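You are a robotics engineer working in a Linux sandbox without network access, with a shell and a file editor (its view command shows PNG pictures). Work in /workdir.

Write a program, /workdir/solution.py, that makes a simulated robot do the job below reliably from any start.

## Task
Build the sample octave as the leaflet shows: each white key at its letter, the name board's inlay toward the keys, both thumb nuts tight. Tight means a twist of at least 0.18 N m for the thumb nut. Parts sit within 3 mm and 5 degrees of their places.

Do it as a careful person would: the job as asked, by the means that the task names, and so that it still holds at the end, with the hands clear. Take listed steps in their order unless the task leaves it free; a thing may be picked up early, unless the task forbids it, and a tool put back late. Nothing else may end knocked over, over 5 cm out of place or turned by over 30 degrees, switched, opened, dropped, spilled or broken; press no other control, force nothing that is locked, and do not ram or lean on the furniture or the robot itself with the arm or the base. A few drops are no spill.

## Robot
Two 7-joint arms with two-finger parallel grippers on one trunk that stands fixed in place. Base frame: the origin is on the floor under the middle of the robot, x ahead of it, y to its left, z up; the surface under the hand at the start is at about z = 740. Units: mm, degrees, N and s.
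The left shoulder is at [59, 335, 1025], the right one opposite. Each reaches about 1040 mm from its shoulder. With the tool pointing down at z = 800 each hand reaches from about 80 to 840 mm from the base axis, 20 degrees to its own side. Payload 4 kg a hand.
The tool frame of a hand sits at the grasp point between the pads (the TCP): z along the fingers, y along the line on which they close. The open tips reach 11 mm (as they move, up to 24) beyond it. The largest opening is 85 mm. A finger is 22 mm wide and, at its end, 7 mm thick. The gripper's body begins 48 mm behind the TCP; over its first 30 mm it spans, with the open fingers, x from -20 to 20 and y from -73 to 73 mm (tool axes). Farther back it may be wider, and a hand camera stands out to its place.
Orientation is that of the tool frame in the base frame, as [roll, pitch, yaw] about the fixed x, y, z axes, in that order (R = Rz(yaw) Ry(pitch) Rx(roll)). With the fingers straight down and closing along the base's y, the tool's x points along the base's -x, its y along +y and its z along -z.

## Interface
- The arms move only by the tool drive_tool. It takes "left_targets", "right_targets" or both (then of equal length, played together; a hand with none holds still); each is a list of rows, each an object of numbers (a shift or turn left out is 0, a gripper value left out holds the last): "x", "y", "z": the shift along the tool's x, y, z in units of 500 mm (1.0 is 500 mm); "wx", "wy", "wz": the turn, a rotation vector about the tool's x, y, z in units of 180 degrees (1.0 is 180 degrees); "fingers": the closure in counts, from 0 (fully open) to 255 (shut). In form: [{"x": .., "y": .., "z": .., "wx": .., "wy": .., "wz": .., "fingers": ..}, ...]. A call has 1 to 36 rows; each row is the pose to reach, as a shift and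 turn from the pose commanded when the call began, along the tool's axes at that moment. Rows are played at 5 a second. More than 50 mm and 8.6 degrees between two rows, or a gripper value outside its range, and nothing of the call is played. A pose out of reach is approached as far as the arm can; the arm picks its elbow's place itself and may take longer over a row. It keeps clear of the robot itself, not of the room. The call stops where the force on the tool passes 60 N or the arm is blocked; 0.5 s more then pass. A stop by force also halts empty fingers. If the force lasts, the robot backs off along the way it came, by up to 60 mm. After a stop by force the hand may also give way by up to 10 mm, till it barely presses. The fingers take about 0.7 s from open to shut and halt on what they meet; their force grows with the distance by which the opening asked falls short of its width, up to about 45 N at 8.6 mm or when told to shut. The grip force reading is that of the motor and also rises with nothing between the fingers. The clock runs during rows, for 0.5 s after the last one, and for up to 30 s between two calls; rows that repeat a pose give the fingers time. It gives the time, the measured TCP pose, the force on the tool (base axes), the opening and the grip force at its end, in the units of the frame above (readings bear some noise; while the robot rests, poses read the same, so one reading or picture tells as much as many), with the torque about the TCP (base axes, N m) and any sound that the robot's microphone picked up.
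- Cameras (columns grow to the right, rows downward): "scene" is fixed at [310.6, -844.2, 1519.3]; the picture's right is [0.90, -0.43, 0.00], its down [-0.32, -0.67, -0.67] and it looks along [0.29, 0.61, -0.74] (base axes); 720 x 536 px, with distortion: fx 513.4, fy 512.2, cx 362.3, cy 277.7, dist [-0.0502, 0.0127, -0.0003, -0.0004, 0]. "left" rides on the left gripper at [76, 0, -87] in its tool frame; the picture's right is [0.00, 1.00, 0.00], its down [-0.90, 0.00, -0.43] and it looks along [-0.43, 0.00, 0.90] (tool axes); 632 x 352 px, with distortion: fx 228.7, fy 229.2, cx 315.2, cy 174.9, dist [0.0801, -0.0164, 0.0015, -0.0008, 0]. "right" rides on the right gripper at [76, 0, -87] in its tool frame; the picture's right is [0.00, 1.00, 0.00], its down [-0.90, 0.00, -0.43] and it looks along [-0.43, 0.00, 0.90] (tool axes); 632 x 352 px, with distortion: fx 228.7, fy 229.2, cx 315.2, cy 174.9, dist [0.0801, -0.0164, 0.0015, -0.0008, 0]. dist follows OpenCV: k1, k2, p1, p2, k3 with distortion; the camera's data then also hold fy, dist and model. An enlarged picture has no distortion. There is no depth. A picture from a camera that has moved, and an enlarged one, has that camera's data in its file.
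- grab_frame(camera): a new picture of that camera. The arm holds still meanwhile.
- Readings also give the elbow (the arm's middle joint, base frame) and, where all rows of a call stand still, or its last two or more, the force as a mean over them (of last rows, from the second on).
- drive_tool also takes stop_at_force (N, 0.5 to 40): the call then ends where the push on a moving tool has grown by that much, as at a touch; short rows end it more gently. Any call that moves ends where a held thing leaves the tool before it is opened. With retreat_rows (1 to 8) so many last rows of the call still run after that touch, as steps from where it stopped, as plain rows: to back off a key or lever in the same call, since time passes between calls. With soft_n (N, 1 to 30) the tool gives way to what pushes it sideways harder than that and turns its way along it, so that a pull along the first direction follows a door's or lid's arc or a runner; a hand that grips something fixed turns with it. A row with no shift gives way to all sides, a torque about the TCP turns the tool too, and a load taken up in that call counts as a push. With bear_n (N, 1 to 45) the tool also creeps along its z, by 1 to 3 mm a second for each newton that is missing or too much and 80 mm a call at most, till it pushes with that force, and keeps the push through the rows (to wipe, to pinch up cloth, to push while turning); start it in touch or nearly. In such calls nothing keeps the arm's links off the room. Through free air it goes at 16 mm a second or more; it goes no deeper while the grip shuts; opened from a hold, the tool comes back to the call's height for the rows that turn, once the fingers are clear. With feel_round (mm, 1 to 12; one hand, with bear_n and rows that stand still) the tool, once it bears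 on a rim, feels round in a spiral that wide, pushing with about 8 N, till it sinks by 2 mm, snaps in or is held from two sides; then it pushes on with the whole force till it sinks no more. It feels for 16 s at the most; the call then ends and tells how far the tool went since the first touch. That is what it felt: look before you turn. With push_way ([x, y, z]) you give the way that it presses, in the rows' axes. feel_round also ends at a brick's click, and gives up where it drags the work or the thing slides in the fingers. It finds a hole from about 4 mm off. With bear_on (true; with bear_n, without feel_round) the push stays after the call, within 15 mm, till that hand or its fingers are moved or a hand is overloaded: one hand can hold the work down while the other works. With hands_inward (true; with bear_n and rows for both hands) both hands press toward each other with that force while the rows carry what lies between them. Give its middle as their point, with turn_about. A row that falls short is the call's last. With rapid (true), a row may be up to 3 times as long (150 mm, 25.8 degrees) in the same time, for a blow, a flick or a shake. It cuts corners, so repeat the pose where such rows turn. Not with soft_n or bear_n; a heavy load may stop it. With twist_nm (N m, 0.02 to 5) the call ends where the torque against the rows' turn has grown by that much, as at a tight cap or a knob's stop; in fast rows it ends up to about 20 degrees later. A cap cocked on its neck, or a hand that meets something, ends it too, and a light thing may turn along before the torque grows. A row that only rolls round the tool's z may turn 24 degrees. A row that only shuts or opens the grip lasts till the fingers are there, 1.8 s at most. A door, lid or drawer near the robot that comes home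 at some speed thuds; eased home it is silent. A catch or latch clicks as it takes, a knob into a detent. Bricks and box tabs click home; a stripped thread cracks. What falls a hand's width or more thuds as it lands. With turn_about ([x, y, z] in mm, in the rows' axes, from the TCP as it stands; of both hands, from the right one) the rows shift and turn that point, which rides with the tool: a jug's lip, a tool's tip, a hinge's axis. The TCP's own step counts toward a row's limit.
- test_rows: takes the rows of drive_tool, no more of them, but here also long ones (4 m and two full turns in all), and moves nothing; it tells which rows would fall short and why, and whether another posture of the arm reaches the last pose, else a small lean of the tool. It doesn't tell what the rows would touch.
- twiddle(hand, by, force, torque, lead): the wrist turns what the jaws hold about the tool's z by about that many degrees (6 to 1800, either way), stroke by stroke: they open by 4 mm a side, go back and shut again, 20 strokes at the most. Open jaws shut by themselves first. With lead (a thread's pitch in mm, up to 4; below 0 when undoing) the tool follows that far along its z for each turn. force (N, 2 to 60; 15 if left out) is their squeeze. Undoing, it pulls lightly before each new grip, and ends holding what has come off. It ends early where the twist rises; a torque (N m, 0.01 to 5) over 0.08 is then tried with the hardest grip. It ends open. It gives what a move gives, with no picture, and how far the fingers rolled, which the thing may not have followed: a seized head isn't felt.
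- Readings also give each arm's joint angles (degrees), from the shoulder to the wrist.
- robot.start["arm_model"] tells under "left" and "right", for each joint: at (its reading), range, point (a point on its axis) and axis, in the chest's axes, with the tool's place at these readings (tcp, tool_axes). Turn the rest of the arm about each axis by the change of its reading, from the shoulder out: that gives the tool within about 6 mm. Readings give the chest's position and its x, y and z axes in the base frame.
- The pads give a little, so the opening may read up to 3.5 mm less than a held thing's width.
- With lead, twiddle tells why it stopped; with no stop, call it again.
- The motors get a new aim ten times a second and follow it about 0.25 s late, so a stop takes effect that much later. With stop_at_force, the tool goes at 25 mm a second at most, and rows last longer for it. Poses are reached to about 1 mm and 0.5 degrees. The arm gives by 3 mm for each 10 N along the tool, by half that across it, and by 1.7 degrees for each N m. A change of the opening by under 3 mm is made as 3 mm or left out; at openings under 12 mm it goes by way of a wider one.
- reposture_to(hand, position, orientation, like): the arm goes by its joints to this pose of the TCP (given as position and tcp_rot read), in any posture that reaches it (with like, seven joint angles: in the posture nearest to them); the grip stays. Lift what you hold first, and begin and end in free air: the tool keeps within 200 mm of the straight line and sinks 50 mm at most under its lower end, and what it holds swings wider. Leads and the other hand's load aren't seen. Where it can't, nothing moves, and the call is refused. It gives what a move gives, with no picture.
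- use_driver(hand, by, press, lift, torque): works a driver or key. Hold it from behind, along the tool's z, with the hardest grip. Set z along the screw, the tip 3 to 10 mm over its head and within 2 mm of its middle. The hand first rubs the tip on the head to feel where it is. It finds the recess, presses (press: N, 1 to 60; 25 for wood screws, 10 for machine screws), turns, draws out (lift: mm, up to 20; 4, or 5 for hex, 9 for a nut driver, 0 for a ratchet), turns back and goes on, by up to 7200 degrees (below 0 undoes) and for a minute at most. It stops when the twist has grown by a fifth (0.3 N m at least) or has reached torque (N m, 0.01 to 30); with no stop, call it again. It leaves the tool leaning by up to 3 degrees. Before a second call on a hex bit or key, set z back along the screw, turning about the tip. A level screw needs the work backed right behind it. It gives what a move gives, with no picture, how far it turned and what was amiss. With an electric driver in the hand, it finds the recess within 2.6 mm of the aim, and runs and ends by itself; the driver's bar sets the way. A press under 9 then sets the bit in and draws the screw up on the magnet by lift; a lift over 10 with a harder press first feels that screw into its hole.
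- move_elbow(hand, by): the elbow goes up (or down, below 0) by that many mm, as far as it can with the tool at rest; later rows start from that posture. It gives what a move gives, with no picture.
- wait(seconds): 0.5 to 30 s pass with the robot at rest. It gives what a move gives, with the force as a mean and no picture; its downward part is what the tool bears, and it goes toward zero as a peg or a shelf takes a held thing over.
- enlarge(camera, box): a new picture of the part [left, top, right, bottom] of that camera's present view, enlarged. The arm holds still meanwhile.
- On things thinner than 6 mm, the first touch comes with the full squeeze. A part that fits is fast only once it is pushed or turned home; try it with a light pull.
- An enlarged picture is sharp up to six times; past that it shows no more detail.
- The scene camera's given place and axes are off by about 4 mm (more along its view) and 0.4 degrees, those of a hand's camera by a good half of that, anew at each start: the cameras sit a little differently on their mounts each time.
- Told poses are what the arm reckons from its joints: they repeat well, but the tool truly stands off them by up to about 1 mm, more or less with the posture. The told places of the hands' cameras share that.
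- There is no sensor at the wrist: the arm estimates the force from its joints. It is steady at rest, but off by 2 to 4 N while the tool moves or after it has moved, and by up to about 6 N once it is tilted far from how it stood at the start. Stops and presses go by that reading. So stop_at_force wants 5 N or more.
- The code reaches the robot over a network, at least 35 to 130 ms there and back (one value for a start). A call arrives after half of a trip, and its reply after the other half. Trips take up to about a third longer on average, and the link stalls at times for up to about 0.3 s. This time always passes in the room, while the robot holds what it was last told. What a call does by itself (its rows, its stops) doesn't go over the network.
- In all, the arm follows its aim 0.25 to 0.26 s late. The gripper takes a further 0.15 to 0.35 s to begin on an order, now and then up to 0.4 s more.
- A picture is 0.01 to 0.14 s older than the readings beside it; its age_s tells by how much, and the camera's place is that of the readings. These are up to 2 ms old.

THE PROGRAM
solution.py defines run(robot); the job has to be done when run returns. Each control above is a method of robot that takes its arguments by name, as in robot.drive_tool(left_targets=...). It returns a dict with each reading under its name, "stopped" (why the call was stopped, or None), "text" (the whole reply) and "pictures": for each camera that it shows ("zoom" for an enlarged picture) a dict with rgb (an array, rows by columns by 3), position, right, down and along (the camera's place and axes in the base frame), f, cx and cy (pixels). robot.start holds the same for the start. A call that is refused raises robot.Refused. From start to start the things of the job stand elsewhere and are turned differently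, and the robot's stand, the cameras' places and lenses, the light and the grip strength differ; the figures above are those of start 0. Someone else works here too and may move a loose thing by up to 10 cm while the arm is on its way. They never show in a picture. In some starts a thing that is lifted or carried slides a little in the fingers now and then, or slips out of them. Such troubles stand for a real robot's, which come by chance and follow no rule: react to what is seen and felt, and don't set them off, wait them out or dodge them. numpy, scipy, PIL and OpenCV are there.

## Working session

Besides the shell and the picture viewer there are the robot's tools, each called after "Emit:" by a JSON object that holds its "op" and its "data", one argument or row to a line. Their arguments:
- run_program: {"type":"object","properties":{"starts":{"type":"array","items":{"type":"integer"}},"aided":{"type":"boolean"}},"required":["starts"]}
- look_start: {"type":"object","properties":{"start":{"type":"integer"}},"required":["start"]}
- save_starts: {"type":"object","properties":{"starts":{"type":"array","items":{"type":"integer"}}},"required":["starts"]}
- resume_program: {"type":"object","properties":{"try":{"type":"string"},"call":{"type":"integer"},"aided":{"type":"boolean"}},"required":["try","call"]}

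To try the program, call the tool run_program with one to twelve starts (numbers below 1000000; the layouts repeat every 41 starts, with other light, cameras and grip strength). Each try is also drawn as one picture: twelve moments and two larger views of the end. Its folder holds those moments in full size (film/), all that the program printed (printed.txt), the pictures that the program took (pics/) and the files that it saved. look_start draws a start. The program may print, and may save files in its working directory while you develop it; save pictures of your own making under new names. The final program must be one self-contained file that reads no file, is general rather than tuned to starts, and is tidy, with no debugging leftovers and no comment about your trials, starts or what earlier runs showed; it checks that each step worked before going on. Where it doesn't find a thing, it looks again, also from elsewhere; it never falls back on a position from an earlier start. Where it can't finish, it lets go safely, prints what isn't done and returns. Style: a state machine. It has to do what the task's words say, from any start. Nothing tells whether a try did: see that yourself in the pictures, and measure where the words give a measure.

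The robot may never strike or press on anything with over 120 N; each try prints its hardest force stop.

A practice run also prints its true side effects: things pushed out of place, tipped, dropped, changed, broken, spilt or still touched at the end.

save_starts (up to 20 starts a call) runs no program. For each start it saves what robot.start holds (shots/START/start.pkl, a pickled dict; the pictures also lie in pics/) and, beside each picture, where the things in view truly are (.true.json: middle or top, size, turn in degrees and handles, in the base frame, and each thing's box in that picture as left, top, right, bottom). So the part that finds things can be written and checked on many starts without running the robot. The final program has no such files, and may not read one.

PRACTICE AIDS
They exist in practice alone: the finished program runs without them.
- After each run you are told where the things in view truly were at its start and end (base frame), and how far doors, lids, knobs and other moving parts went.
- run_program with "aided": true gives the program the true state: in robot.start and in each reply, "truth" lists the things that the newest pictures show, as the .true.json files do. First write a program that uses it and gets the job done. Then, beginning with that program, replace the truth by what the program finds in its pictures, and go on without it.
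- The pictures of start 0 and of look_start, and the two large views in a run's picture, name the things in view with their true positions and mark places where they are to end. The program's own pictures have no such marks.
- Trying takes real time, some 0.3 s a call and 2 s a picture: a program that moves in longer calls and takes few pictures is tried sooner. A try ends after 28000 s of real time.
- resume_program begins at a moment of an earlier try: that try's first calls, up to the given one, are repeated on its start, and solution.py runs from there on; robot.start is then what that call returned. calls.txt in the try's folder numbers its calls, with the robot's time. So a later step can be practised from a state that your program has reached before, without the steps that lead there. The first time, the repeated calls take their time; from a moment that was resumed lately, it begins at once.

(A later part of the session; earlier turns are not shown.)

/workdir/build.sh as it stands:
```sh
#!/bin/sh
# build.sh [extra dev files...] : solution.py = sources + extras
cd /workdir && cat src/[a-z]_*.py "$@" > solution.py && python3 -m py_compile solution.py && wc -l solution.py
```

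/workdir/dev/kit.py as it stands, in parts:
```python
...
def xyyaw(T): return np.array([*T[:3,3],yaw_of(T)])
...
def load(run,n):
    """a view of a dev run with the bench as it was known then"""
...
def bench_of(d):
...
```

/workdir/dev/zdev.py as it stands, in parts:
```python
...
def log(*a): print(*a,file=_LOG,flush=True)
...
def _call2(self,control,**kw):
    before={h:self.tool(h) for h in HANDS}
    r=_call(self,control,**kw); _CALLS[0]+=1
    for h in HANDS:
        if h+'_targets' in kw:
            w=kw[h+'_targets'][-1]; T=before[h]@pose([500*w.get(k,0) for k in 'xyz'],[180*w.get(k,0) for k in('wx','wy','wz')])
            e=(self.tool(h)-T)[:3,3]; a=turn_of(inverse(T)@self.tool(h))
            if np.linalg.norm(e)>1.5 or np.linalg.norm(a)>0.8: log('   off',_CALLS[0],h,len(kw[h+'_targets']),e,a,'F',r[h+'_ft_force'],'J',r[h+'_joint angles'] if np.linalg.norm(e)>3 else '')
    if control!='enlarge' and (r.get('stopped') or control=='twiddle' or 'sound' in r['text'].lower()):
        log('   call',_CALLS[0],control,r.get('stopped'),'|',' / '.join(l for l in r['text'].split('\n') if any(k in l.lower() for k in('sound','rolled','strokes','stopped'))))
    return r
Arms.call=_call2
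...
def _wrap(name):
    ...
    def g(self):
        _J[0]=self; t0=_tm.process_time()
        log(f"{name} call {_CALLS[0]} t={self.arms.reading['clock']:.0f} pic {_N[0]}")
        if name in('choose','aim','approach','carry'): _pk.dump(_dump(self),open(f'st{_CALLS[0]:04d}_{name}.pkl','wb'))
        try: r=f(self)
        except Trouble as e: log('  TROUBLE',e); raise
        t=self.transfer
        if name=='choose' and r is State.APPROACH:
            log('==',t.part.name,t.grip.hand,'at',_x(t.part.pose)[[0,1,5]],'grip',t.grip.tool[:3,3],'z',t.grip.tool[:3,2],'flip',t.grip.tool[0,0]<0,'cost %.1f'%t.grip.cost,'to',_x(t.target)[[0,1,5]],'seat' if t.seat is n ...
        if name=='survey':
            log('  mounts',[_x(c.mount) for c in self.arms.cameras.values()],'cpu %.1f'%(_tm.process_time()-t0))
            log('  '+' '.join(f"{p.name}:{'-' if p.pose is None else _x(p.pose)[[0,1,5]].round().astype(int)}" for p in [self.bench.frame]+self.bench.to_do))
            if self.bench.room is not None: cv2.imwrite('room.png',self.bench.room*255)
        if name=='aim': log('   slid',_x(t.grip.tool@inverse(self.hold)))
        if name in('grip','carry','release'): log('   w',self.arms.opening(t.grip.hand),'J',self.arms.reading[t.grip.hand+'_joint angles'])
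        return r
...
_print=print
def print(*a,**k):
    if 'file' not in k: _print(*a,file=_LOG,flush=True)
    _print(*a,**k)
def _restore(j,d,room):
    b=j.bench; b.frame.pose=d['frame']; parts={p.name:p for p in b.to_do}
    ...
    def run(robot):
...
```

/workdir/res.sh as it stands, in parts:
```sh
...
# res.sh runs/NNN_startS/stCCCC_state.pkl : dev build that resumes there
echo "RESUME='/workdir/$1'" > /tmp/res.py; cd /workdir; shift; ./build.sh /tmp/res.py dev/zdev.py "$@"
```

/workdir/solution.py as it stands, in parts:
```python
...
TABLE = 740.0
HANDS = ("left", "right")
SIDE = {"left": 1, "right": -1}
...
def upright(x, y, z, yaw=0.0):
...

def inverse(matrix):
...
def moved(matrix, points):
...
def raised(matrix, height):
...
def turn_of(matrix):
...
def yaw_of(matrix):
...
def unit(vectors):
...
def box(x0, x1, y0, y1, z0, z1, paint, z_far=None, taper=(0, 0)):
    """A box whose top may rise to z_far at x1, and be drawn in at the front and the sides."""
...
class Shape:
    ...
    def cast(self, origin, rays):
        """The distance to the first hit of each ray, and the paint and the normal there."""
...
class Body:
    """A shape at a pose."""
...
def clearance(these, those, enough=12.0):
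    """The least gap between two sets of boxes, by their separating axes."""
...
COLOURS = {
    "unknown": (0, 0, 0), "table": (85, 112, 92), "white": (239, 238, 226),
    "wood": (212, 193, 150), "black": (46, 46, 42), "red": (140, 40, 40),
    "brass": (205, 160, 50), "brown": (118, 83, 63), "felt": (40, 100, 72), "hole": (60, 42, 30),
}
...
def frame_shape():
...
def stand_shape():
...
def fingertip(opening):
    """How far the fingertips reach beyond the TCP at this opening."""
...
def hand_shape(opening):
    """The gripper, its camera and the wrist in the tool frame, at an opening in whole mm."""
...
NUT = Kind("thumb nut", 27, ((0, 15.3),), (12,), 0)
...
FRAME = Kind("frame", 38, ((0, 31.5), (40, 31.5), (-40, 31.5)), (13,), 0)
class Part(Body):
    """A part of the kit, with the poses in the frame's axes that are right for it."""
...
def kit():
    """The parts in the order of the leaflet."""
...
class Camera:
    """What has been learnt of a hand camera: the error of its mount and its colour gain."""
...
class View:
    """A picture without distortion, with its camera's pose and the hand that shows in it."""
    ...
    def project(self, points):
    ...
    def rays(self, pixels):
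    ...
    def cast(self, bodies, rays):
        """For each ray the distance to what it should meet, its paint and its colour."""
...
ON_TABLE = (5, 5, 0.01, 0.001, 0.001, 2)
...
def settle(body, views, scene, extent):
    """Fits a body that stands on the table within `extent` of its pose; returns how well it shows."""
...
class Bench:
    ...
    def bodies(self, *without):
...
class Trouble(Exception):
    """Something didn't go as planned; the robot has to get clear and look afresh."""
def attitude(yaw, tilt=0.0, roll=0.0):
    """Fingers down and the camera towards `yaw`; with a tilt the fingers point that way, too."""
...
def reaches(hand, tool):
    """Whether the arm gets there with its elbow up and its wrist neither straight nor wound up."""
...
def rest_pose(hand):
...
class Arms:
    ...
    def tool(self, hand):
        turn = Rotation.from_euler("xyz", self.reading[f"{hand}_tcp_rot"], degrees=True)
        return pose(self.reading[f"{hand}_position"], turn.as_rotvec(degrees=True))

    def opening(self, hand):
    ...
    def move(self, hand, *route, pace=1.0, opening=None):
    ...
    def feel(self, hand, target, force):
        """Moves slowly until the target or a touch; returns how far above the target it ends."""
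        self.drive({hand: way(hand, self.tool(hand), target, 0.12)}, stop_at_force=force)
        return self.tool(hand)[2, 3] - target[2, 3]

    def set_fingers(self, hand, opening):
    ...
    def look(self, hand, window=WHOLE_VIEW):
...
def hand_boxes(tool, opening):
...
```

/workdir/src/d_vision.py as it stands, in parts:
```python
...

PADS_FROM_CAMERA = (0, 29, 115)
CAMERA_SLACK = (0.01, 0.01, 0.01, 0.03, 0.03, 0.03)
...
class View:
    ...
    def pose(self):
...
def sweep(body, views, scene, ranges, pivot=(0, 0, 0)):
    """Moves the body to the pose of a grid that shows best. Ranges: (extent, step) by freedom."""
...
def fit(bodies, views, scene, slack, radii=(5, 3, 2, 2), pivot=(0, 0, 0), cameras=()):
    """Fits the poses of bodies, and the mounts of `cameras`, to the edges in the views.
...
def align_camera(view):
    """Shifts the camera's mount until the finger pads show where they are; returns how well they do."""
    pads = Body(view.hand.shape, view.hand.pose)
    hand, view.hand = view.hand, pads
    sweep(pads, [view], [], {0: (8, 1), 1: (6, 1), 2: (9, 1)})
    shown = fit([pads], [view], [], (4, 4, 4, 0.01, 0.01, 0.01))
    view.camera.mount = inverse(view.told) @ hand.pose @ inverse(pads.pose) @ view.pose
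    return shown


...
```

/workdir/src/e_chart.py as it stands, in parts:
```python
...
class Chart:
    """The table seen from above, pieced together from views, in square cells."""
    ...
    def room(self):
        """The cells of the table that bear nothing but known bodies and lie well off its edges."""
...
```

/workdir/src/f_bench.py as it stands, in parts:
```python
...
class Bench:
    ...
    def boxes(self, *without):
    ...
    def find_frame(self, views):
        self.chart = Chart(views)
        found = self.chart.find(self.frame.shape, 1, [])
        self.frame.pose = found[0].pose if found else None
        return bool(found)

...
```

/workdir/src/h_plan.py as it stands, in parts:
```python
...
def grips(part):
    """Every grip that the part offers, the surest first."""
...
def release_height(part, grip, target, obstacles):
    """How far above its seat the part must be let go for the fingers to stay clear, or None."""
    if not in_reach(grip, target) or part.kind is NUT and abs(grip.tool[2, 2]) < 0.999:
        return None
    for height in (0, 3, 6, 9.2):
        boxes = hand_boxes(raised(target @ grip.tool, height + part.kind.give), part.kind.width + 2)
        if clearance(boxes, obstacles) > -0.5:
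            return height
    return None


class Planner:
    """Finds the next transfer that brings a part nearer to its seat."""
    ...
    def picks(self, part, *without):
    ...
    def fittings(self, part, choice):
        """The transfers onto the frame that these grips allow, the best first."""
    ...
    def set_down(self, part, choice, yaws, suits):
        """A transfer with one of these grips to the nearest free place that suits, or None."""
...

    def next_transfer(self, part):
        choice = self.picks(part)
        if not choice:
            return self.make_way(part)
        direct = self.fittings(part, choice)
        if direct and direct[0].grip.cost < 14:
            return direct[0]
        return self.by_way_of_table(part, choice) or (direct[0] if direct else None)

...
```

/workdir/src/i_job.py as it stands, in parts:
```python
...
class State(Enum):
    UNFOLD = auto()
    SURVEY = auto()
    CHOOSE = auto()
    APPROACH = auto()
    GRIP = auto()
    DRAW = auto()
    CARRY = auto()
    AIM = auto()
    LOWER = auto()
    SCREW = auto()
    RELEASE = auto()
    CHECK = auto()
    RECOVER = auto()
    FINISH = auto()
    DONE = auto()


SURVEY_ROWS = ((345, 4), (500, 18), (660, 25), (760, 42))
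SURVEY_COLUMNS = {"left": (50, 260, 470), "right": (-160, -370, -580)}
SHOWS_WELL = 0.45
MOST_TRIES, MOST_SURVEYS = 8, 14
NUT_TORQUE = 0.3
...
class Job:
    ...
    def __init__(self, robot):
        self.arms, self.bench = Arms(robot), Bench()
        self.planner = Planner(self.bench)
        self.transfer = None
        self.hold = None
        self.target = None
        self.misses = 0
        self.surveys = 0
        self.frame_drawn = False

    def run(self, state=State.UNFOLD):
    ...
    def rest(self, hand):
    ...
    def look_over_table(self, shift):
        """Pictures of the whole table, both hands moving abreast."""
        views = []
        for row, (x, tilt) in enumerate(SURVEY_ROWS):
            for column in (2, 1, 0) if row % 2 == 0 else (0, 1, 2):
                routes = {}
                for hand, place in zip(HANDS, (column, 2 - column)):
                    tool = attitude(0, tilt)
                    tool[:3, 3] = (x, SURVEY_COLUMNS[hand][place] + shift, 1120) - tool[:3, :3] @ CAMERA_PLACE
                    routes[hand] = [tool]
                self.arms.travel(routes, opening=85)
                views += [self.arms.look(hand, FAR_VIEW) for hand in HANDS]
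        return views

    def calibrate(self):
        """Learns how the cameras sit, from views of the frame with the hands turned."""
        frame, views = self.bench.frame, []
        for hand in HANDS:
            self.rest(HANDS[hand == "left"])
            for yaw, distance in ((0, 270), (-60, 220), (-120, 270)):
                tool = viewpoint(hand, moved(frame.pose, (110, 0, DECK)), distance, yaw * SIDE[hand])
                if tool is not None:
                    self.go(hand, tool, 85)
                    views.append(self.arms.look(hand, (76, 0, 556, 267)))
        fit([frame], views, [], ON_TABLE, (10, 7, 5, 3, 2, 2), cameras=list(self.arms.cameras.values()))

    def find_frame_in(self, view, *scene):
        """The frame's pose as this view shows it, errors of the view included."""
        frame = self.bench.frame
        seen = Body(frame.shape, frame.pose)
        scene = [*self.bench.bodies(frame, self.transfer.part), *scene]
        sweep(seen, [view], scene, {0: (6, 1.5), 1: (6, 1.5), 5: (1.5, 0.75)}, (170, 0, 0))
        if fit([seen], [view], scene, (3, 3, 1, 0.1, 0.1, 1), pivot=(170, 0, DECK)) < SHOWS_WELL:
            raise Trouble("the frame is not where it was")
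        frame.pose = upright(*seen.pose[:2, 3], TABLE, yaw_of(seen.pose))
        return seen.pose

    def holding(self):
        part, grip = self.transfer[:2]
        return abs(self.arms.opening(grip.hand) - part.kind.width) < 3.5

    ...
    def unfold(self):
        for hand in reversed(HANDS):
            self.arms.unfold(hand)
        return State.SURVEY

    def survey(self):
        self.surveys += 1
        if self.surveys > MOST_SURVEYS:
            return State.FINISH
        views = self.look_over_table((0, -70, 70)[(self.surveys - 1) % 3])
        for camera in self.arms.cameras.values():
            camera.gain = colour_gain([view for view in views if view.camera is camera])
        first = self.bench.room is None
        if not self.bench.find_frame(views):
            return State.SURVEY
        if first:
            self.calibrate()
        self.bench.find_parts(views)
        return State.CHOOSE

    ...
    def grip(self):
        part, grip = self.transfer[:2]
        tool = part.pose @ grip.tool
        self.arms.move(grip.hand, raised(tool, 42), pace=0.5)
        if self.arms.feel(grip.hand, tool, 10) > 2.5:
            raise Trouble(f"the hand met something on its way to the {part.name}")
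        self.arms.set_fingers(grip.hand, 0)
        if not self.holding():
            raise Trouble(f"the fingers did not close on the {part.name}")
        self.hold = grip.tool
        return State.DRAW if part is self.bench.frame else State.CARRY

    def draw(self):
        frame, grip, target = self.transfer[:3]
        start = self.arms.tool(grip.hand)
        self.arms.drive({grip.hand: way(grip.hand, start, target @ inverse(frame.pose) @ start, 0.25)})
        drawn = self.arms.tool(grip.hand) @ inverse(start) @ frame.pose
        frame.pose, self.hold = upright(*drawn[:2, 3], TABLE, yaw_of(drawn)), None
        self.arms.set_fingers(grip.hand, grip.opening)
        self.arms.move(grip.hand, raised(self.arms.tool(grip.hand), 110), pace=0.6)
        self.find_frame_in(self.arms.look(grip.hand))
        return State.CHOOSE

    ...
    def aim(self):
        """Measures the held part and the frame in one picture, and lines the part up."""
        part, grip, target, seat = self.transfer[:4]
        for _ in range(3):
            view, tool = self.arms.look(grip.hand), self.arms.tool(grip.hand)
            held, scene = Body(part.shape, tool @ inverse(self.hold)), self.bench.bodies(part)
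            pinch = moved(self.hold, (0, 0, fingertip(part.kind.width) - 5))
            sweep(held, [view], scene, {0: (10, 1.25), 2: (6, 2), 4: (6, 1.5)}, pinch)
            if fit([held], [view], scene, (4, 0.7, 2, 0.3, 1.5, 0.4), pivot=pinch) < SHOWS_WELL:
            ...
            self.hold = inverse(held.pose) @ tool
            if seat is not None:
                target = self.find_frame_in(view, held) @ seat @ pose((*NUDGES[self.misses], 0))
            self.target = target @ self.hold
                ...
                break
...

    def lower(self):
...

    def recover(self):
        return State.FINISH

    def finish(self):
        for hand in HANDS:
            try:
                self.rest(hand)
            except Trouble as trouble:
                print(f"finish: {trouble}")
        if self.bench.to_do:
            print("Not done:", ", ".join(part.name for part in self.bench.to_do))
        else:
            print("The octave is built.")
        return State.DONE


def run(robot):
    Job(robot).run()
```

```bash
cd /workdir; python3 - <<'E'
p='src/i_job.py'; s=open(p).read()
a=s.index("    def calibrate(self):"); b=s.index("    def find_frame_in")
s=s[:a]+s[b:]
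s=s.replace("    UNFOLD = auto()\n","    UNFOLD = auto()\n    CALIBRATE = auto()\n")
s=s.replace("""            self.arms.unfold(hand)
        return State.SURVEY
""","""            self.arms.unfold(hand)
        return State.CALIBRATE

    def calibrate(self):
        \"\"\"Learns how each camera sits on its hand, from the finger pads in its picture.\"\"\"
        for hand in HANDS:
            for x, y in PAD_VIEWS:
                self.arms.move(hand, pose((x, y * SIDE[hand], 1030)) @ attitude(0, 15), opening=85)
                if align_camera(self.arms.look(hand)):
                    break
        return State.SURVEY
""")
s=s.replace("SURVEY_ROWS =","PAD_VIEWS = ((500, 330), (540, 420), (580, 240))\nSURVEY_ROWS =")
s=s.replace("""        if first:
            self.calibrate()
""","""        if first:
            fit([self.bench.frame], views, [], ON_TABLE, cameras=list(self.arms.cameras.values()))
""")
s=s.replace("SHOWS_WELL = 0.45\n","")
s=s.replace("""    def holding(self):""","""    def measure_hold(self, view):
        \"\"\"Finds where the part lies in the fingers; it may have slid or swung in them.\"\"\"
        part, tool, scene = self.transfer.part, view.hand.pose, self.bench.bodies(self.transfer.part)
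        pinch, rated = moved(self.hold, (0, 0, fingertip(part.kind.width) - 5)), []
        for ranges in ({0: (4, 1), 2: (3, 1.5), 4: (4, 1)}, {0: (24, 1.5), 2: (12, 2), 4: (20, 1.5)}):
            held = Body(part.shape, tool @ inverse(self.hold))
            sweep(held, [view], scene, ranges, pinch)
            rated.append((fit([held], [view], scene, (4, 0.4, 1.5, 0.2, 1.5, 0.3), pivot=pinch), held))
            if rated[0][0] > 0.8:
                break
        shown, held = max(rated, key=lambda item: item[0])
        if shown < SHOWS_WELL:
            raise Trouble(f"the {part.name} doesn't show in the hand")
        self.hold = inverse(held.pose) @ tool
        return held

    def holding(self):""")
s=s.replace("""        tool = part.pose @ grip.tool
        self.arms.move(grip.hand, raised(tool, 42), pace=0.5)
        if self.arms.feel(grip.hand, tool, 10) > 2.5:
            raise Trouble(f"the hand met something on its way to the {part.name}")
        self.arms.set_fingers(grip.hand, 0)
        if not self.holding():
            raise Trouble(f"the fingers did not close on the {part.name}")
        self.hold = grip.tool
        return State.DRAW if part is self.bench.frame else State.CARRY
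""","""        if self.arms.feel(grip.hand, part.pose @ grip.tool, 8) > 2.5:
            raise Trouble(f"the hand met something on its way to the {part.name}")
        if settle(part, [self.arms.look(grip.hand)], self.bench.bodies(), 2) < SHOWS_WELL:
            raise Trouble(f"the {part.name} is not between the fingers")
        self.arms.set_fingers(grip.hand, 0)
        if not self.holding():
            raise Trouble(f"the fingers did not close on the {part.name}")
        if part is self.bench.frame:
            return State.DRAW
        self.hold = grip.tool
        return State.CARRY
""")
s=s.replace("frame.pose, self.hold = upright(*drawn[:2, 3], TABLE, yaw_of(drawn)), None","frame.pose = upright(*drawn[:2, 3], TABLE, yaw_of(drawn))")
a=s.index("            held, scene = Body(part.shape, tool @ inverse(self.hold))"); b=s.index("            if seat is not None:\n                target = self.find")
s=s[:a]+"            held = self.measure_hold(view)\n"+s[b:]
s=s.replace("""    def recover(self):
        return State.FINISH
""","""    def recover(self):
        \"\"\"Sets down what the hand still holds, or else gets the hand clear for a new survey.\"\"\"
        self.troubles += 1
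        if self.transfer is None:
            return State.SURVEY
        part, grip = self.transfer[:2]
        if self.hold is not None and self.holding():
            if self.transfer.seat is not None:
                part.pose = self.arms.tool(grip.hand) @ inverse(self.hold)
                self.transfer = self.planner.put_back(part, grip._replace(tool=self.hold))
                return State.CARRY
            self.arms.feel(grip.hand, self.transfer.target @ self.hold, 8)
        self.hold = None
        self.arms.set_fingers(grip.hand, max(grip.opening, self.arms.opening(grip.hand)))
        tool = self.arms.tool(grip.hand)
        self.arms.move(grip.hand, raised(tool, max(TABLE + 200 - tool[2, 3], 0)), pace=0.4)
        self.transfer = None
        return State.SURVEY
""")
s=s.replace("        self.surveys = 0\n","        self.surveys = 0\n        self.troubles = 0\n")
s=s.replace("""        views = []
        for row, (x, tilt) in enumerate(SURVEY_ROWS):""","""        views = []
        for hand in HANDS:
            self.rest(hand)
        for row, (x, tilt) in enumerate(SURVEY_ROWS):""")
open(p,'w').write(s)
p='src/h_plan.py'; s=open(p).read()
s=s.replace("""    def next_transfer(self, part):""","""    def put_back(self, part, grip):
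        \"\"\"A transfer to the table for a part that is in the hand.\"\"\"
        transfer = self.set_down(part, [grip], yaw_of(part.pose) + np.array([0, 90, -90]), lambda place: True)
        if transfer is None:
            raise Trouble(f"there is no room for the {part.name}")
        return transfer

    def next_transfer(self, part):""")
s=s.replace("if clearance(boxes, obstacles) > -0.5:","if clearance(boxes, obstacles) > 0.5:")
open(p,'w').write(s)
p='src/d_vision.py'; s=open(p).read()
s=s.replace('''until the finger pads show where they are; returns how well they do."""''','''until the finger pads show where they are, if they show well."""''')
s=s.replace('''    shown = fit([pads], [view], [], (4, 4, 4, 0.01, 0.01, 0.01))
    view.camera.mount = inverse(view.told) @ hand.pose @ inverse(pads.pose) @ view.pose
    return shown
''','''    if fit([pads], [view], [], (4, 4, 4, 0.01, 0.01, 0.01)) < SHOWS_WELL:
        return False
    view.camera.mount = inverse(view.told) @ hand.pose @ inverse(pads.pose) @ view.pose
    return True
''').replace("PADS_FROM_CAMERA = ","SHOWS_WELL = 0.45\nPADS_FROM_CAMERA = ",1)
open(p,'w').write(s)
p='dev/zdev.py'; s=open(p).read()
s=s.replace("r.get('stopped'),'|',' / '.join(l for l in r['text'].split('\\n') if any(k in l.lower() for k in('sound','rolled','strokes','stopped'))))","' / '.join(l[:330 if control=='twiddle' else 90] for l in r['text'].split('\\n') if any(k in l.lower() for k in('sound','rolled','strokes','stopped'))))")
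s=s.replace("if np.linalg.norm(e)>1.5 or np.linalg.norm(a)>0.8: log(","if not r.get('stopped') and (np.linalg.norm(e)>3 or np.linalg.norm(a)>1.2): log(")
s=s.replace("    _print(*a,**k)\n","    if str(a[0]).startswith(('Not done','The octave')): _print(str(a)[:60])\n")
s=s.replace("        if name in('grip','carry','release')","        if name in('grip',)")
s=s.replace("if name in('choose','aim','approach','carry')","if name in('choose','aim','approach','carry','recover','check','screw','lower')")
open(p,'w').write(s)
E
./build.sh dev/zdev.py; python3 -m pyflakes solution.py 2>/dev/null | head
```

```text
1638 solution.py
```

Emit:
{"op": "run_program", "data": {
  "starts": [0,3,5,16]
}}

```text
start 0: the program crashed; ended at 18 s after 6 calls; force stops 0; side effects: none; picture: runs/017_start0/film.png
truly, at the start (base frame, mm): sample key frame middle [608.0, -74.0, 783.0], turned -89.0 degrees; natural key middle [577.0, 200.0, 755.0], turned -88.0 degrees; sharp key middle [575.0, 135.0, 759.0], turned -92.0 degrees; natural key middle [556.0, -235.0, 755.0], turned -90.0 degrees; sharp key middle [661.0, -272.0, 759.0], turned -89.0 degrees; natural key middle [568.0, -473.0, 755.0], turned -89.0 degrees; natural key middle [648.0, -361.0, 755.0], turned -91.0 degrees; sharp key middle [666.0, 242.0, 759.0], turned -90.0 degrees; natural key middle [637.0, 88.0, 755.0], turned -88.0 degrees; sharp key middle [699.0, -404.0, 759.0], turned -89.0 degrees; natural key middle [644.0, 287.0, 755.0], turned -91.0 degrees; sharp key middle [666.0, 332.0, 759.0], turned -90.0 degrees; natural key middle [655.0, -321.0, 755.0], turned -90.0 degrees; bass key block middle [529.0, 388.0, 784.0], turned -80.0 degrees; treble key block middle [554.0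, -525.0, 784.0], turned 90.0 degrees; key slip middle [661.0, 454.0, 757.0], turned -2.0 degrees
truly, at the end (base frame, mm): sample key frame middle [608.0, -74.0, 783.0], turned -89.0 degrees; natural key middle [577.0, 200.0, 755.0], turned -88.0 degrees; sharp key middle [575.0, 135.0, 759.0], turned -92.0 degrees; natural key middle [556.0, -235.0, 755.0], turned -90.0 degrees; sharp key middle [661.0, -272.0, 759.0], turned -89.0 degrees; natural key middle [568.0, -473.0, 755.0], turned -89.0 degrees; natural key middle [648.0, -361.0, 755.0], turned -91.0 degrees; sharp key middle [666.0, 242.0, 759.0], turned -90.0 degrees; natural key middle [637.0, 88.0, 755.0], turned -88.0 degrees; sharp key middle [699.0, -404.0, 759.0], turned -89.0 degrees; natural key middle [644.0, 287.0, 755.0], turned -91.0 degrees; sharp key middle [666.0, 332.0, 759.0], turned -90.0 degrees; natural key middle [655.0, -321.0, 755.0], turned -90.0 degrees; bass key block middle [529.0, 388.0, 784.0], turned -80.0 degrees; treble key block middle [554.0, -525.0, 784.0], turned 90.0 degrees; key slip middle [661.0, 454.0, 757.0], turned -2.0 degrees
Traceback (most recent call last):
  File "solution.py", line 1548, in run
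    Job(robot).run()
    ~~~~~~~~~~~~~~^^
  File "solution.py", line 1287, in run
    state = getattr(self, state.name.lower())()
  File "solution.py", line 1601, in g
    try: r=f(self)
           ~^^^^^^
  File "solution.py", line 1370, in survey
    views = self.look_over_table((0, -70, 70)[(self.surveys - 1) % 3])
  File "solution.py", line 1307, in look_over_table
    self.rest(hand)
    ~~~~~~~~~^^^^^^
  File "solution.py", line 1301, in rest
    self.go(hand, rest_pose(hand), 85)
    ~~~~~~~^^^^^^^^^^^^^^^^^^^^^^^^^^^
  File "solution.py", line 1297, in go
    self.arms.move(hand, *self.planner.route(hand, self.arms.tool(hand), end, wide), opening=opening)
                          ~~~~~~~~~~~~~~~~~~^^^^^^^^^^^^^^^^^^^^^^^^^^^^^^^^^^^^^^^
  File "solution.py", line 1227, in route
    obstacles = self.bench.boxes(part)
  File "solution.py", line 823, in boxes
    return np.vstack([body.boxes() for body in self.bodies(*without)])
                      ~~~~~~~~~~^^
  File "solution.py", line 147, in boxes
    rows[:, 0] = moved(self.pose, (low + high) / 2)
                 ~~~~~^^^^^^^^^^^^^^^^^^^^^^^^^^^^^
  File "solution.py", line 41, in moved
    return np.asarray(points) @ matrix[:3, :3].T + matrix[:3, 3]
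                                ~~~~~~^^^^^^^^
TypeError: 'NoneType' object is not subscriptable

start 3: the program crashed; ended at 18 s after 6 calls; force stops 0; side effects: none; picture: runs/017_start3/film.png
truly, at the start (base frame, mm): sample key frame middle [704.0, -116.0, 783.0], turned -90.0 degrees; natural key middle [723.0, 137.0, 755.0], turned -90.0 degrees; sharp key middle [724.0, 94.0, 759.0], turned -89.0 degrees; natural key middle [701.0, -284.0, 755.0], turned -90.0 degrees; sharp key middle [684.0, -332.0, 759.0], turned -91.0 degrees; natural key middle [669.0, -511.0, 755.0], turned -91.0 degrees; natural key middle [678.0, -423.0, 755.0], turned -90.0 degrees; sharp key middle [631.0, 185.0, 759.0], turned -85.0 degrees; natural key middle [701.0, 51.0, 755.0], turned 92.0 degrees; sharp key middle [721.0, -472.0, 759.0], turned -89.0 degrees; natural key middle [698.0, 232.0, 755.0], turned -90.0 degrees; sharp key middle [729.0, 273.0, 759.0], turned -88.0 degrees; natural key middle [681.0, -372.0, 755.0], turned -91.0 degrees; bass key block middle [593.0, 345.0, 784.0], turned -96.0 degrees; treble key block middle [567.0, -587.0, 784.0], turned -91.0 degrees; key slip middle [616.0, 406.0, 757.0], turned 4.0 degrees
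truly, at the end (base frame, mm): sample key frame middle [704.0, -116.0, 783.0], turned -90.0 degrees; natural key middle [723.0, 137.0, 755.0], turned -90.0 degrees; sharp key middle [724.0, 94.0, 759.0], turned -89.0 degrees; natural key middle [701.0, -284.0, 755.0], turned -90.0 degrees; sharp key middle [684.0, -332.0, 759.0], turned -91.0 degrees; natural key middle [669.0, -511.0, 755.0], turned -91.0 degrees; natural key middle [678.0, -423.0, 755.0], turned -90.0 degrees; sharp key middle [631.0, 185.0, 759.0], turned -85.0 degrees; natural key middle [701.0, 51.0, 755.0], turned 92.0 degrees; sharp key middle [721.0, -472.0, 759.0], turned -89.0 degrees; natural key middle [698.0, 232.0, 755.0], turned -90.0 degrees; sharp key middle [729.0, 273.0, 759.0], turned -88.0 degrees; natural key middle [681.0, -372.0, 755.0], turned -91.0 degrees; bass key block middle [593.0, 345.0, 784.0], turned -96.0 degrees; treble key block middle [567.0, -587.0, 784.0], turned -91.0 degrees; key slip middle [616.0, 406.0, 757.0], turned 4.0 degrees
Traceback (most recent call last):
  File "solution.py", line 1548, in run
    Job(robot).run()
    ~~~~~~~~~~~~~~^^
  File "solution.py", line 1287, in run
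    state = getattr(self, state.name.lower())()
  File "solution.py", line 1601, in g
    try: r=f(self)
           ~^^^^^^
  File "solution.py", line 1370, in survey
    views = self.look_over_table((0, -70, 70)[(self.surveys - 1) % 3])
  File "solution.py", line 1307, in look_over_table
    self.rest(hand)
    ~~~~~~~~~^^^^^^
  File "solution.py", line 1301, in rest
    self.go(hand, rest_pose(hand), 85)
    ~~~~~~~^^^^^^^^^^^^^^^^^^^^^^^^^^^
  File "solution.py", line 1297, in go
    self.arms.move(hand, *self.planner.route(hand, self.arms.tool(hand), end, wide), opening=opening)
                          ~~~~~~~~~~~~~~~~~~^^^^^^^^^^^^^^^^^^^^^^^^^^^^^^^^^^^^^^^
  File "solution.py", line 1227, in route
    obstacles = self.bench.boxes(part)
  File "solution.py", line 823, in boxes
    return np.vstack([body.boxes() for body in self.bodies(*without)])
                      ~~~~~~~~~~^^
  File "solution.py", line 147, in boxes
    rows[:, 0] = moved(self.pose, (low + high) / 2)
                 ~~~~~^^^^^^^^^^^^^^^^^^^^^^^^^^^^^
  File "solution.py", line 41, in moved
    return np.asarray(points) @ matrix[:3, :3].T + matrix[:3, 3]
                                ~~~~~~^^^^^^^^
TypeError: 'NoneType' object is not subscriptable

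start 5: the program crashed; ended at 18 s after 6 calls; force stops 0; side effects: none; picture: runs/017_start5/film.png
truly, at the start (base frame, mm): sample key frame middle [699.0, -110.0, 783.0], turned -90.0 degrees; natural key middle [700.0, 153.0, 755.0], turned -91.0 degrees; sharp key middle [716.0, 102.0, 759.0], turned -90.0 degrees; natural key middle [678.0, -274.0, 755.0], turned -90.0 degrees; sharp key middle [684.0, -316.0, 759.0], turned -90.0 degrees; natural key middle [690.0, -507.0, 755.0], turned -90.0 degrees; natural key middle [786.0, -430.0, 755.0], turned -89.0 degrees; sharp key middle [716.0, 192.0, 759.0], turned -90.0 degrees; natural key middle [679.0, 65.0, 755.0], turned -90.0 degrees; sharp key middle [716.0, -467.0, 759.0], turned -90.0 degrees; natural key middle [787.0, 236.0, 755.0], turned 93.0 degrees; sharp key middle [667.0, 294.0, 759.0], turned -87.0 degrees; natural key middle [682.0, -369.0, 755.0], turned -89.0 degrees; bass key block middle [560.0, 349.0, 784.0], turned -93.0 degrees; treble key block middle [615.0, -566.0, 784.0], turned -85.0 degrees; key slip middle [554.0, 397.0, 757.0], turned 0.0 degrees
truly, at the end (base frame, mm): sample key frame middle [699.0, -110.0, 783.0], turned -90.0 degrees; natural key middle [700.0, 153.0, 755.0], turned -91.0 degrees; sharp key middle [716.0, 102.0, 759.0], turned -90.0 degrees; natural key middle [678.0, -274.0, 755.0], turned -90.0 degrees; sharp key middle [684.0, -316.0, 759.0], turned -90.0 degrees; natural key middle [690.0, -507.0, 755.0], turned -90.0 degrees; natural key middle [786.0, -430.0, 755.0], turned -89.0 degrees; sharp key middle [716.0, 192.0, 759.0], turned -90.0 degrees; natural key middle [679.0, 65.0, 755.0], turned -90.0 degrees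; sharp key middle [716.0, -467.0, 759.0], turned -90.0 degrees; natural key middle [787.0, 236.0, 755.0], turned 93.0 degrees; sharp key middle [667.0, 294.0, 759.0], turned -87.0 degrees; natural key middle [682.0, -369.0, 755.0], turned -89.0 degrees; bass key block middle [560.0, 349.0, 784.0], turned -93.0 degrees; treble key block middle [615.0, -566.0, 784.0], turned -85.0 degrees; key slip middle [554.0, 397.0, 757.0], turned 0.0 degrees
Traceback (most recent call last):
  File "solution.py", line 1548, in run
    Job(robot).run()
    ~~~~~~~~~~~~~~^^
  File "solution.py", line 1287, in run
    state = getattr(self, state.name.lower())()
  File "solution.py", line 1601, in g
    try: r=f(self)
           ~^^^^^^
  File "solution.py", line 1370, in survey
    views = self.look_over_table((0, -70, 70)[(self.surveys - 1) % 3])
  File "solution.py", line 1307, in look_over_table
    self.rest(hand)
    ~~~~~~~~~^^^^^^
  File "solution.py", line 1301, in rest
    self.go(hand, rest_pose(hand), 85)
    ~~~~~~~^^^^^^^^^^^^^^^^^^^^^^^^^^^
  File "solution.py", line 1297, in go
    self.arms.move(hand, *self.planner.route(hand, self.arms.tool(hand), end, wide), opening=opening)
                          ~~~~~~~~~~~~~~~~~~^^^^^^^^^^^^^^^^^^^^^^^^^^^^^^^^^^^^^^^
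  File "solution.py", line 1227, in route
    obstacles = self.bench.boxes(part)
  File "solution.py", line 823, in boxes
    return np.vstack([body.boxes() for body in self.bodies(*without)])
                      ~~~~~~~~~~^^
  File "solution.py", line 147, in boxes
    rows[:, 0] = moved(self.pose, (low + high) / 2)
                 ~~~~~^^^^^^^^^^^^^^^^^^^^^^^^^^^^^
  File "solution.py", line 41, in moved
    return np.asarray(points) @ matrix[:3, :3].T + matrix[:3, 3]
                                ~~~~~~^^^^^^^^
TypeError: 'NoneType' object is not subscriptable

start 16: the program crashed; ended at 18 s after 6 calls; force stops 0; side effects: none; picture: runs/017_start16/film.png
truly, at the start (base frame, mm): sample key frame middle [681.0, 43.0, 783.0], turned -94.0 degrees; natural key middle [643.0, 295.0, 755.0], turned -90.0 degrees; sharp key middle [716.0, 252.0, 759.0], turned -90.0 degrees; natural key middle [700.0, -131.0, 755.0], turned -92.0 degrees; sharp key middle [735.0, -182.0, 759.0], turned -92.0 degrees; natural key middle [619.0, -367.0, 755.0], turned -91.0 degrees; natural key middle [681.0, -277.0, 755.0], turned -90.0 degrees; sharp key middle [715.0, 337.0, 759.0], turned -91.0 degrees; natural key middle [698.0, 215.0, 755.0], turned -92.0 degrees; sharp key middle [685.0, -323.0, 759.0], turned -91.0 degrees; natural key middle [685.0, 382.0, 755.0], turned -90.0 degrees; sharp key middle [686.0, 425.0, 759.0], turned -93.0 degrees; natural key middle [702.0, -224.0, 755.0], turned -90.0 degrees; bass key block middle [576.0, 493.0, 784.0], turned -90.0 degrees; treble key block middle [612.0, -423.0, 784.0], turned -90.0 degrees; key slip middle [657.0, 548.0, 757.0], turned 2.0 degrees
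truly, at the end (base frame, mm): sample key frame middle [681.0, 43.0, 783.0], turned -94.0 degrees; natural key middle [643.0, 295.0, 755.0], turned -90.0 degrees; sharp key middle [716.0, 252.0, 759.0], turned -90.0 degrees; natural key middle [700.0, -131.0, 755.0], turned -92.0 degrees; sharp key middle [735.0, -182.0, 759.0], turned -92.0 degrees; natural key middle [619.0, -367.0, 755.0], turned -91.0 degrees; natural key middle [681.0, -277.0, 755.0], turned -90.0 degrees; sharp key middle [715.0, 337.0, 759.0], turned -91.0 degrees; natural key middle [698.0, 215.0, 755.0], turned -92.0 degrees; sharp key middle [685.0, -323.0, 759.0], turned -91.0 degrees; natural key middle [685.0, 382.0, 755.0], turned -90.0 degrees; sharp key middle [686.0, 425.0, 759.0], turned -93.0 degrees; natural key middle [702.0, -224.0, 755.0], turned -90.0 degrees; bass key block middle [576.0, 493.0, 784.0], turned -90.0 degrees; treble key block middle [612.0, -423.0, 784.0], turned -90.0 degrees; key slip middle [657.0, 548.0, 757.0], turned 2.0 degrees
Traceback (most recent call last):
  File "solution.py", line 1548, in run
    Job(robot).run()
    ~~~~~~~~~~~~~~^^
  File "solution.py", line 1287, in run
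    state = getattr(self, state.name.lower())()
  File "solution.py", line 1601, in g
    try: r=f(self)
           ~^^^^^^
  File "solution.py", line 1370, in survey
    views = self.look_over_table((0, -70, 70)[(self.surveys - 1) % 3])
  File "solution.py", line 1307, in look_over_table
    self.rest(hand)
    ~~~~~~~~~^^^^^^
  File "solution.py", line 1301, in rest
    self.go(hand, rest_pose(hand), 85)
    ~~~~~~~^^^^^^^^^^^^^^^^^^^^^^^^^^^
  File "solution.py", line 1297, in go
    self.arms.move(hand, *self.planner.route(hand, self.arms.tool(hand), end, wide), opening=opening)
                          ~~~~~~~~~~~~~~~~~~^^^^^^^^^^^^^^^^^^^^^^^^^^^^^^^^^^^^^^^
  File "solution.py", line 1227, in route
    obstacles = self.bench.boxes(part)
  File "solution.py", line 823, in boxes
    return np.vstack([body.boxes() for body in self.bodies(*without)])
                      ~~~~~~~~~~^^
  File "solution.py", line 147, in boxes
    rows[:, 0] = moved(self.pose, (low + high) / 2)
                 ~~~~~^^^^^^^^^^^^^^^^^^^^^^^^^^^^^
  File "solution.py", line 41, in moved
    return np.asarray(points) @ matrix[:3, :3].T + matrix[:3, 3]
                                ~~~~~~^^^^^^^^
TypeError: 'NoneType' object is not subscriptable
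```

```bash
cd /workdir; python3 - <<'E'
p='src/i_job.py'; s=open(p).read()
s=s.replace("""        views = []
        for hand in HANDS:
            self.rest(hand)
""","""        views = []
""")
s=s.replace("""        self.arms.move(grip.hand, raised(tool, max(TABLE + 200 - tool[2, 3], 0)), pace=0.4)
""","""        self.arms.move(grip.hand, raised(tool, max(TABLE + 200 - tool[2, 3], 0)), pace=0.4)
        self.rest(grip.hand)
""")
open(p,'w').write(s)
p='src/f_bench.py'; s=open(p).read()
s=s.replace("""        self.frame.pose = found[0].pose if found else None
        return bool(found)""","""        for body in found:
            self.frame.pose = body.pose
        return bool(found)""")
open(p,'w').write(s)
p='src/i_job.py'; s=open(p).read()
s=s.replace("""        for hand in HANDS:
            try:
                self.rest(hand)""","""        for hand in HANDS if self.bench.frame.pose is not None else ():
            try:
                self.rest(hand)""")
open(p,'w').write(s)
E
cat > dev/mock.py <<'E'
"""offline stand-in for the robot: python3 dev/mock.py state.pkl [event ...]; runs /workdir/solution.py in /tmp/mock
events: drop:N[:roll[:dx:dy]] (N-th lift loses the part), move:N:dx:dy (N-th descent), slide:N:dx:pitch, skip:K (first K parts are built), stop:K"""
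import sys,os,shutil,pickle
state=pickle.load(open(sys.argv[1],'rb')); EV=[a.split(':') for a in sys.argv[2:]]
D=os.environ.get('D','/tmp/mock'); shutil.rmtree(D,ignore_errors=True); os.makedirs(D); os.chdir(D)
exec(compile(open('/workdir/solution.py').read(),'solution.py','exec'))
CAM_T=np.eye(4); CAM_T[:3,:3]=Rotation.from_matrix(np.array([[0,1,0],[-.902,0,-.431],[-.431,0,.902]]).T).as_matrix(); CAM_T[:3,3]=(76,0,-87)
def ev(kind,n): return next(([float(x) for x in e[2:]] for e in EV if e[0]==kind and int(e[1])==n),None)
def lowest(b): return min(moved(b.pose,np.vstack([s.lower,s.upper]))[:,2].min() for s in b.shape.solids)
class Mock:
    class Refused(Exception): pass
    def __init__(s):
        s.frame=Part('frame',FRAME,frame_shape(),[]); s.frame.pose=state['frame']; s.parts=kit(); s.on={}
        for p in s.parts: p.pose=state['loose'].get(p.name)
        for n,T in state['built']: s.on[next(p for p in s.parts if p.name==n)]=T
        s.other=[Body(stand_shape(),state['stand'])]; s.T={h:rest_pose(h) for h in HANDS}; s.w={h:85. for h in HANDS}; s.held={}; s.t=0; s.lifts=0; s.desc=0; s.age=0
        s.start=s.read()
    def sync(s):
        for h,(p,H) in s.held.items(): p.pose=s.T[h]@H
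        for p,T in s.on.items(): p.pose=s.frame.pose@T
    def read(s,stopped=None,text=''):
        s.sync(); r=dict(stopped=stopped,text=text or stopped or '',clock=s.t,pictures={})
        for h in HANDS: r.update({h+'_position':s.T[h][:3,3].copy(),h+'_tcp_rot':Rotation.from_matrix(s.T[h][:3,:3]).as_euler('xyz',degrees=True),h+'_width':s.w[h],h+'_ft_force':[0,0,0],h+'_ft_torque':[0,0,0],h+'_joint angles':[0]*7})
        return r
    def reposture_to(s,hand,position,orientation,like=None):
        s.T[hand]=pose(position,Rotation.from_euler('xyz',orientation,degrees=True).as_rotvec(degrees=True)); return s.read()
    def wait(s,seconds): return s.read()
    def fall(s,p):
        for T in [T for q in s.parts if q.kind is p.kind for T in q.seats]:
            d=inverse(s.frame.pose@T)@p.pose
            if np.linalg.norm(d[:2,3])<3.5 and abs(d[2,3])<25 and (p.kind is NUT or np.linalg.norm(turn_of(d))<4): s.on[p]=T; return
        a=p.pose[:3,:3]; k=abs(a[2]).argmax(); up=a[:,k]*np.sign(a[2,k]); ax=np.cross(up,(0,0,1))
        p.pose=pose(p.pose[:3,3])@pose(turn=unit(ax)*np.degrees(np.arcsin(np.linalg.norm(ax))))@pose(-p.pose[:3,3])@p.pose
        others=np.vstack([b.boxes() for b in [s.frame,*s.parts] if b is not p])
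        while lowest(p)>TABLE+.25 and clearance(p.boxes(),others)>.3: p.pose=raised(p.pose,-.25)
        if lowest(p)<TABLE: p.pose=raised(p.pose,TABLE-lowest(p))
    def fingers(s,h,c):
        w=float(np.interp(c,(0,60,120,160,190,220,255),(85,65.2,45.2,31.5,21.2,11.2,0)))
        if h in s.held:
            if w>s.w[h]:
                p=s.held.pop(h)[0]
                if p is not s.frame and not any(q is p for q,_ in s.held.values()): s.fall(p)
                s.w[h]=w
            return
        if w<s.w[h]:
            for p in [*s.parts,s.frame]:
                spans=[]
                for x in(-7,0,7):
                  for back in (2,6):
                    o=[moved(inverse(p.pose)@s.T[h],(x,k*s.w[h]/2,fingertip(s.w[h])-back)) for k in(1,-1)]
                    spans.append([p.shape.cast(a,unit(b-a)[None])[0][0] for a,b in(o,o[::-1])])
                a,b=np.min(spans,0)
                if a+b<s.w[h] and s.w[h]-a-b>w:
                    p.pose=pose(s.T[h][:3,1]*(a-b)/2)@p.pose; s.on.pop(p,None)
                    s.held[h]=(p,inverse(s.T[h])@p.pose); s.w[h]=s.w[h]-a-b; s.lifts+=p is not s.frame; s.age=0; return
        s.w[h]=w
    def drive_tool(s,left_targets=None,right_targets=None,**kw):
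        for h,rows in(('left',left_targets),('right',right_targets)):
            if not rows: continue
            assert len(rows)<=36; T0=s.T[h]; last=np.eye(4)
            if 'stop_at_force' in kw and h not in s.held:
                s.desc+=1; e=ev('move',s.desc)
                if e:
                    p=min(s.parts,key=lambda p:clearance(p.boxes(),hand_boxes(raised(T0,-60),1),200)); p.pose=pose((*e,0))@p.pose
            for k,r in enumerate(rows):
                M=pose([500*r.get(a,0) for a in 'xyz'],[180*r.get(a,0) for a in('wx','wy','wz')]); d=inverse(last)@M; last=M
                if np.linalg.norm(d[:3,3])>50 or np.linalg.norm(turn_of(d))>8.6: raise Exception('row too long')
                s.T[h]=T0@M; s.t+=.2; s.sync()
                if 'fingers' in r: s.fingers(h,r['fingers'])
                if not reaches(h,s.T[h]) and k==len(rows)-1: log('   MOCK out of reach',h,s.T[h][:3,3])
                mine=[p for p,_ in s.held.values()]
                for b in [s.frame,*s.parts,*s.other]:
                    if b not in mine and clearance(hand_boxes(s.T[h],s.w[h]),b.boxes())<-2:
                        if 'stop_at_force' in kw: return s.read('the force on the tool changed by as much as was asked')
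                        log('   MOCK hand hits',getattr(b,'name','stand'),h,k)
                if h in s.held and s.held[h][0] is not s.frame:
                    s.age+=1; p,H=s.held[h]; e=ev('drop',s.lifts)
                    if e is not None and s.age==12:
                        e+=[0,0,0]; del s.held[h]; s.w[h]=0; p.pose=pose((e[1],e[2],0))@p.pose@pose(turn=(e[0],0,0)); s.fall(p); return s.read('the held thing left the tool')
                    e=ev('slide',s.lifts)
                    if e and s.age==12: s.held[h]=(p,pose((e[0],0,15),(0,e[1],0))@pose((0,0,-15))@H)
        return s.read()
    def twiddle(s,hand,by,**kw):
        p=s.held.pop(hand)[0]; s.fall(p); s.w[hand]+=8
        return s.read(text='the fingers rolled 1970 degrees\nstopped: the twist at the wrist rose to the torque asked for')
    def enlarge(s,camera,box):
        s.sync(); k=632/(box[2]-box[0]); C=s.T[camera]@CAM_T@pose((1,-1,2),(.1,.1,0)); told=s.T[camera]@CAM_T; H=int((box[3]-box[1])*k)
        pic=dict(rgb=np.zeros((H,632,3),np.uint8),position=C[:3,3],right=C[:3,0],down=C[:3,1],along=C[:3,2],f=228.7*k,cx=(315.2-box[0])*k,cy=(174.9-box[1])*k)
        v=View(pic,Camera(),Body(hand_shape(round(s.w[camera])),s.T[camera]))
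        px=np.stack(np.meshgrid(np.arange(632.),np.arange(float(H))),-1).reshape(-1,2); rays=v.rays(px); bodies=[s.frame,*s.parts,*s.other]
        dist=(TABLE-C[2,3])/np.minimum(rays[:,2],-1e-6); col=np.tile(np.array(COLOURS['table'],float),(len(px),1)); hit=C[:3,3]+rays*dist[:,None]; col[(hit[:,0]<200)|(hit[:,0]>1000)]=(60,60,66)
        table=np.array([c if n!='unknown' else (50,50,45) for n,c in COLOURS.items()],float)
        for b in [*bodies,v.hand]:
            for sol in range(len(b.shape.solids)):
                P=moved(b.pose,np.vstack(b.shape.solids[sol][:2]))
                if (moved(inverse(C),P)[:,2]<5).all(): continue
                u=v.project(P); lo=np.maximum(u.min(0).astype(int)-1,0); hi=np.minimum(u.max(0).astype(int)+2,(632,H))
                if (hi<=lo).any(): continue
                idx=(np.arange(lo[1],hi[1])[:,None]*632+np.arange(lo[0],hi[0])).ravel(); N=b.shape.normals[sol]; n=int((abs(N).sum(1)>0).sum()); N=N[:n]
                sl=rays[idx]@(b.pose[:3,:3]@N.T)+1e-12; cr=(b.shape.offsets[sol][:n]-N@moved(inverse(b.pose),C[:3,3]))/sl; en=np.where(sl<0,cr,-np.inf); f=en.argmax(1); e=en.max(1)
                ok=(e>0)&(e<np.where(sl>0,cr,np.inf).min(1))&(e<dist[idx]); dist[idx[ok]]=e[ok]
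                col[idx[ok]]=table[b.shape.paints[sol]]*(.4+.6*np.clip(N[f[ok]]@b.pose[2,:3],0,1))[:,None]
        pic.update(rgb=np.uint8(cv2.GaussianBlur(col.reshape(H,632,3),(0,0),.7)),position=told[:3,3],right=told[:3,0],down=told[:3,1],along=told[:3,2])
        if any(e[0]=='stop' and len(s.on)>=int(e[1]) for e in EV): _print('stopped with',[p.name for p in s.on]); os._exit(0)
        return dict(stopped=None,text='',pictures={'zoom':pic})
m=Mock(); run(m); _print('on frame:',len(m.on),[p.name for p,T in m.on.items() if not any(T is t for t in p.seats)])
E
./build.sh dev/zdev.py; time python3 dev/mock.py runs/016_start5/st0050_choose.pkl 2>&1 | tail; grep -v "^   fit\|^   feel\|^   w \|^   slid\| call .* t=" /tmp/mock/log.txt | cut -c1-170
```

```text
1638 solution.py
('Not done:', 'right thumb nut, bass key block, treble key b
on frame: 14 ['sharp 3', 'sharp 1', 'key G', 'key F', 'sharp 4', 'sharp 2']
key C: shown 0.89 error 0.5 [ 0.  -0.   0.4]
key D: shown 0.89 error 0.5 [0.  0.  0.5]
key E: shown 0.97 error 0.5 [-0.   0.1  0.3]
sharp 1: shown 0.67 error 0.4 [ 0.3  0.  -0.1]
sharp 2: shown 0.88 error 1.3 [-0.  -0.   0.2]
key F: shown 0.78 error 0.9 [ 0.1 -0.1  0.8]
key G: shown 0.72 error 0.7 [-0.   0.   0.3]
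key A: shown 0.93 error 0.4 [ 0.1  0.  -0.2]
key B: shown 0.92 error 0.5 [-0.1  0.  -0.1]
sharp 3: shown 0.89 error 1.7 [ 0.4 -0.1  0.7]
sharp 4: shown 0.75 error 1.6 [0.5 0.  0.5]
sharp 5: shown 0.75 error 0.8 [0.3 0.  0.2]
stop rail: shown 0.91 error 0.6 [ 0.1 -0.  -0.3]
left thumb nut: shown 1.00 error 0.4 [-0.   0.  -0.3]
choose: there is no way to take the right thumb nut
choose: there is no way to take the right thumb nut
choose: there is no way to take the right thumb nut
choose: there is no way to take the right thumb nut
choose: there is no way to take the right thumb nut
choose: there is no way to take the right thumb nut
choose: there is no way to take the right thumb nut
choose: there is no way to take the right thumb nut
Not done: right thumb nut, bass key block, treble key block, key slip, name board
real	4m29.436s
user	7m5.691s
sys	0m12.901s
```

```bash
cd /workdir; grep "^==" /tmp/mock/log.txt | cut -c1-150 | sed 's/  */ /g'; cat > /tmp/a.py <<'E'
exec(open('/workdir/dev/kit.py').read())
f=sorted(glob.glob('/tmp/mock/st*_choose.pkl'))[-1]; b=bench_of(pickle.load(open(f,'rb'))); b.chart=Chart([]); b.room=cv2.imread('/tmp/mock/room.png',0)//255
P=Planner(b); print([(p.name,xyyaw(p.pose).round()) for p in b.to_do],xyyaw(b.frame.pose))
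p=b.to_do[0]; ch=P.picks(p); print(len(ch),[(g.hand,round(g.cost,1),g.tool[:3,2]) for g in ch[:5]])
print(len(P.fittings(p,ch)),len(P.fittings(p,grips(p))))
E
python3 /tmp/a.py
```

```text
[('right thumb nut', array([ 979., -476.,  740.,   -2.])), ('bass key block', array([580., 480., 740.,  -3.])), ('treble key block', array([ 620., -719.,  740.,    5.])), ('key slip', array([ 554.,  397.,  740., -179.])), ('name board', array([874., 371., 747., 150.]))] [ 329.69 -110.2   740.      0.15]
0 []
0 168
```

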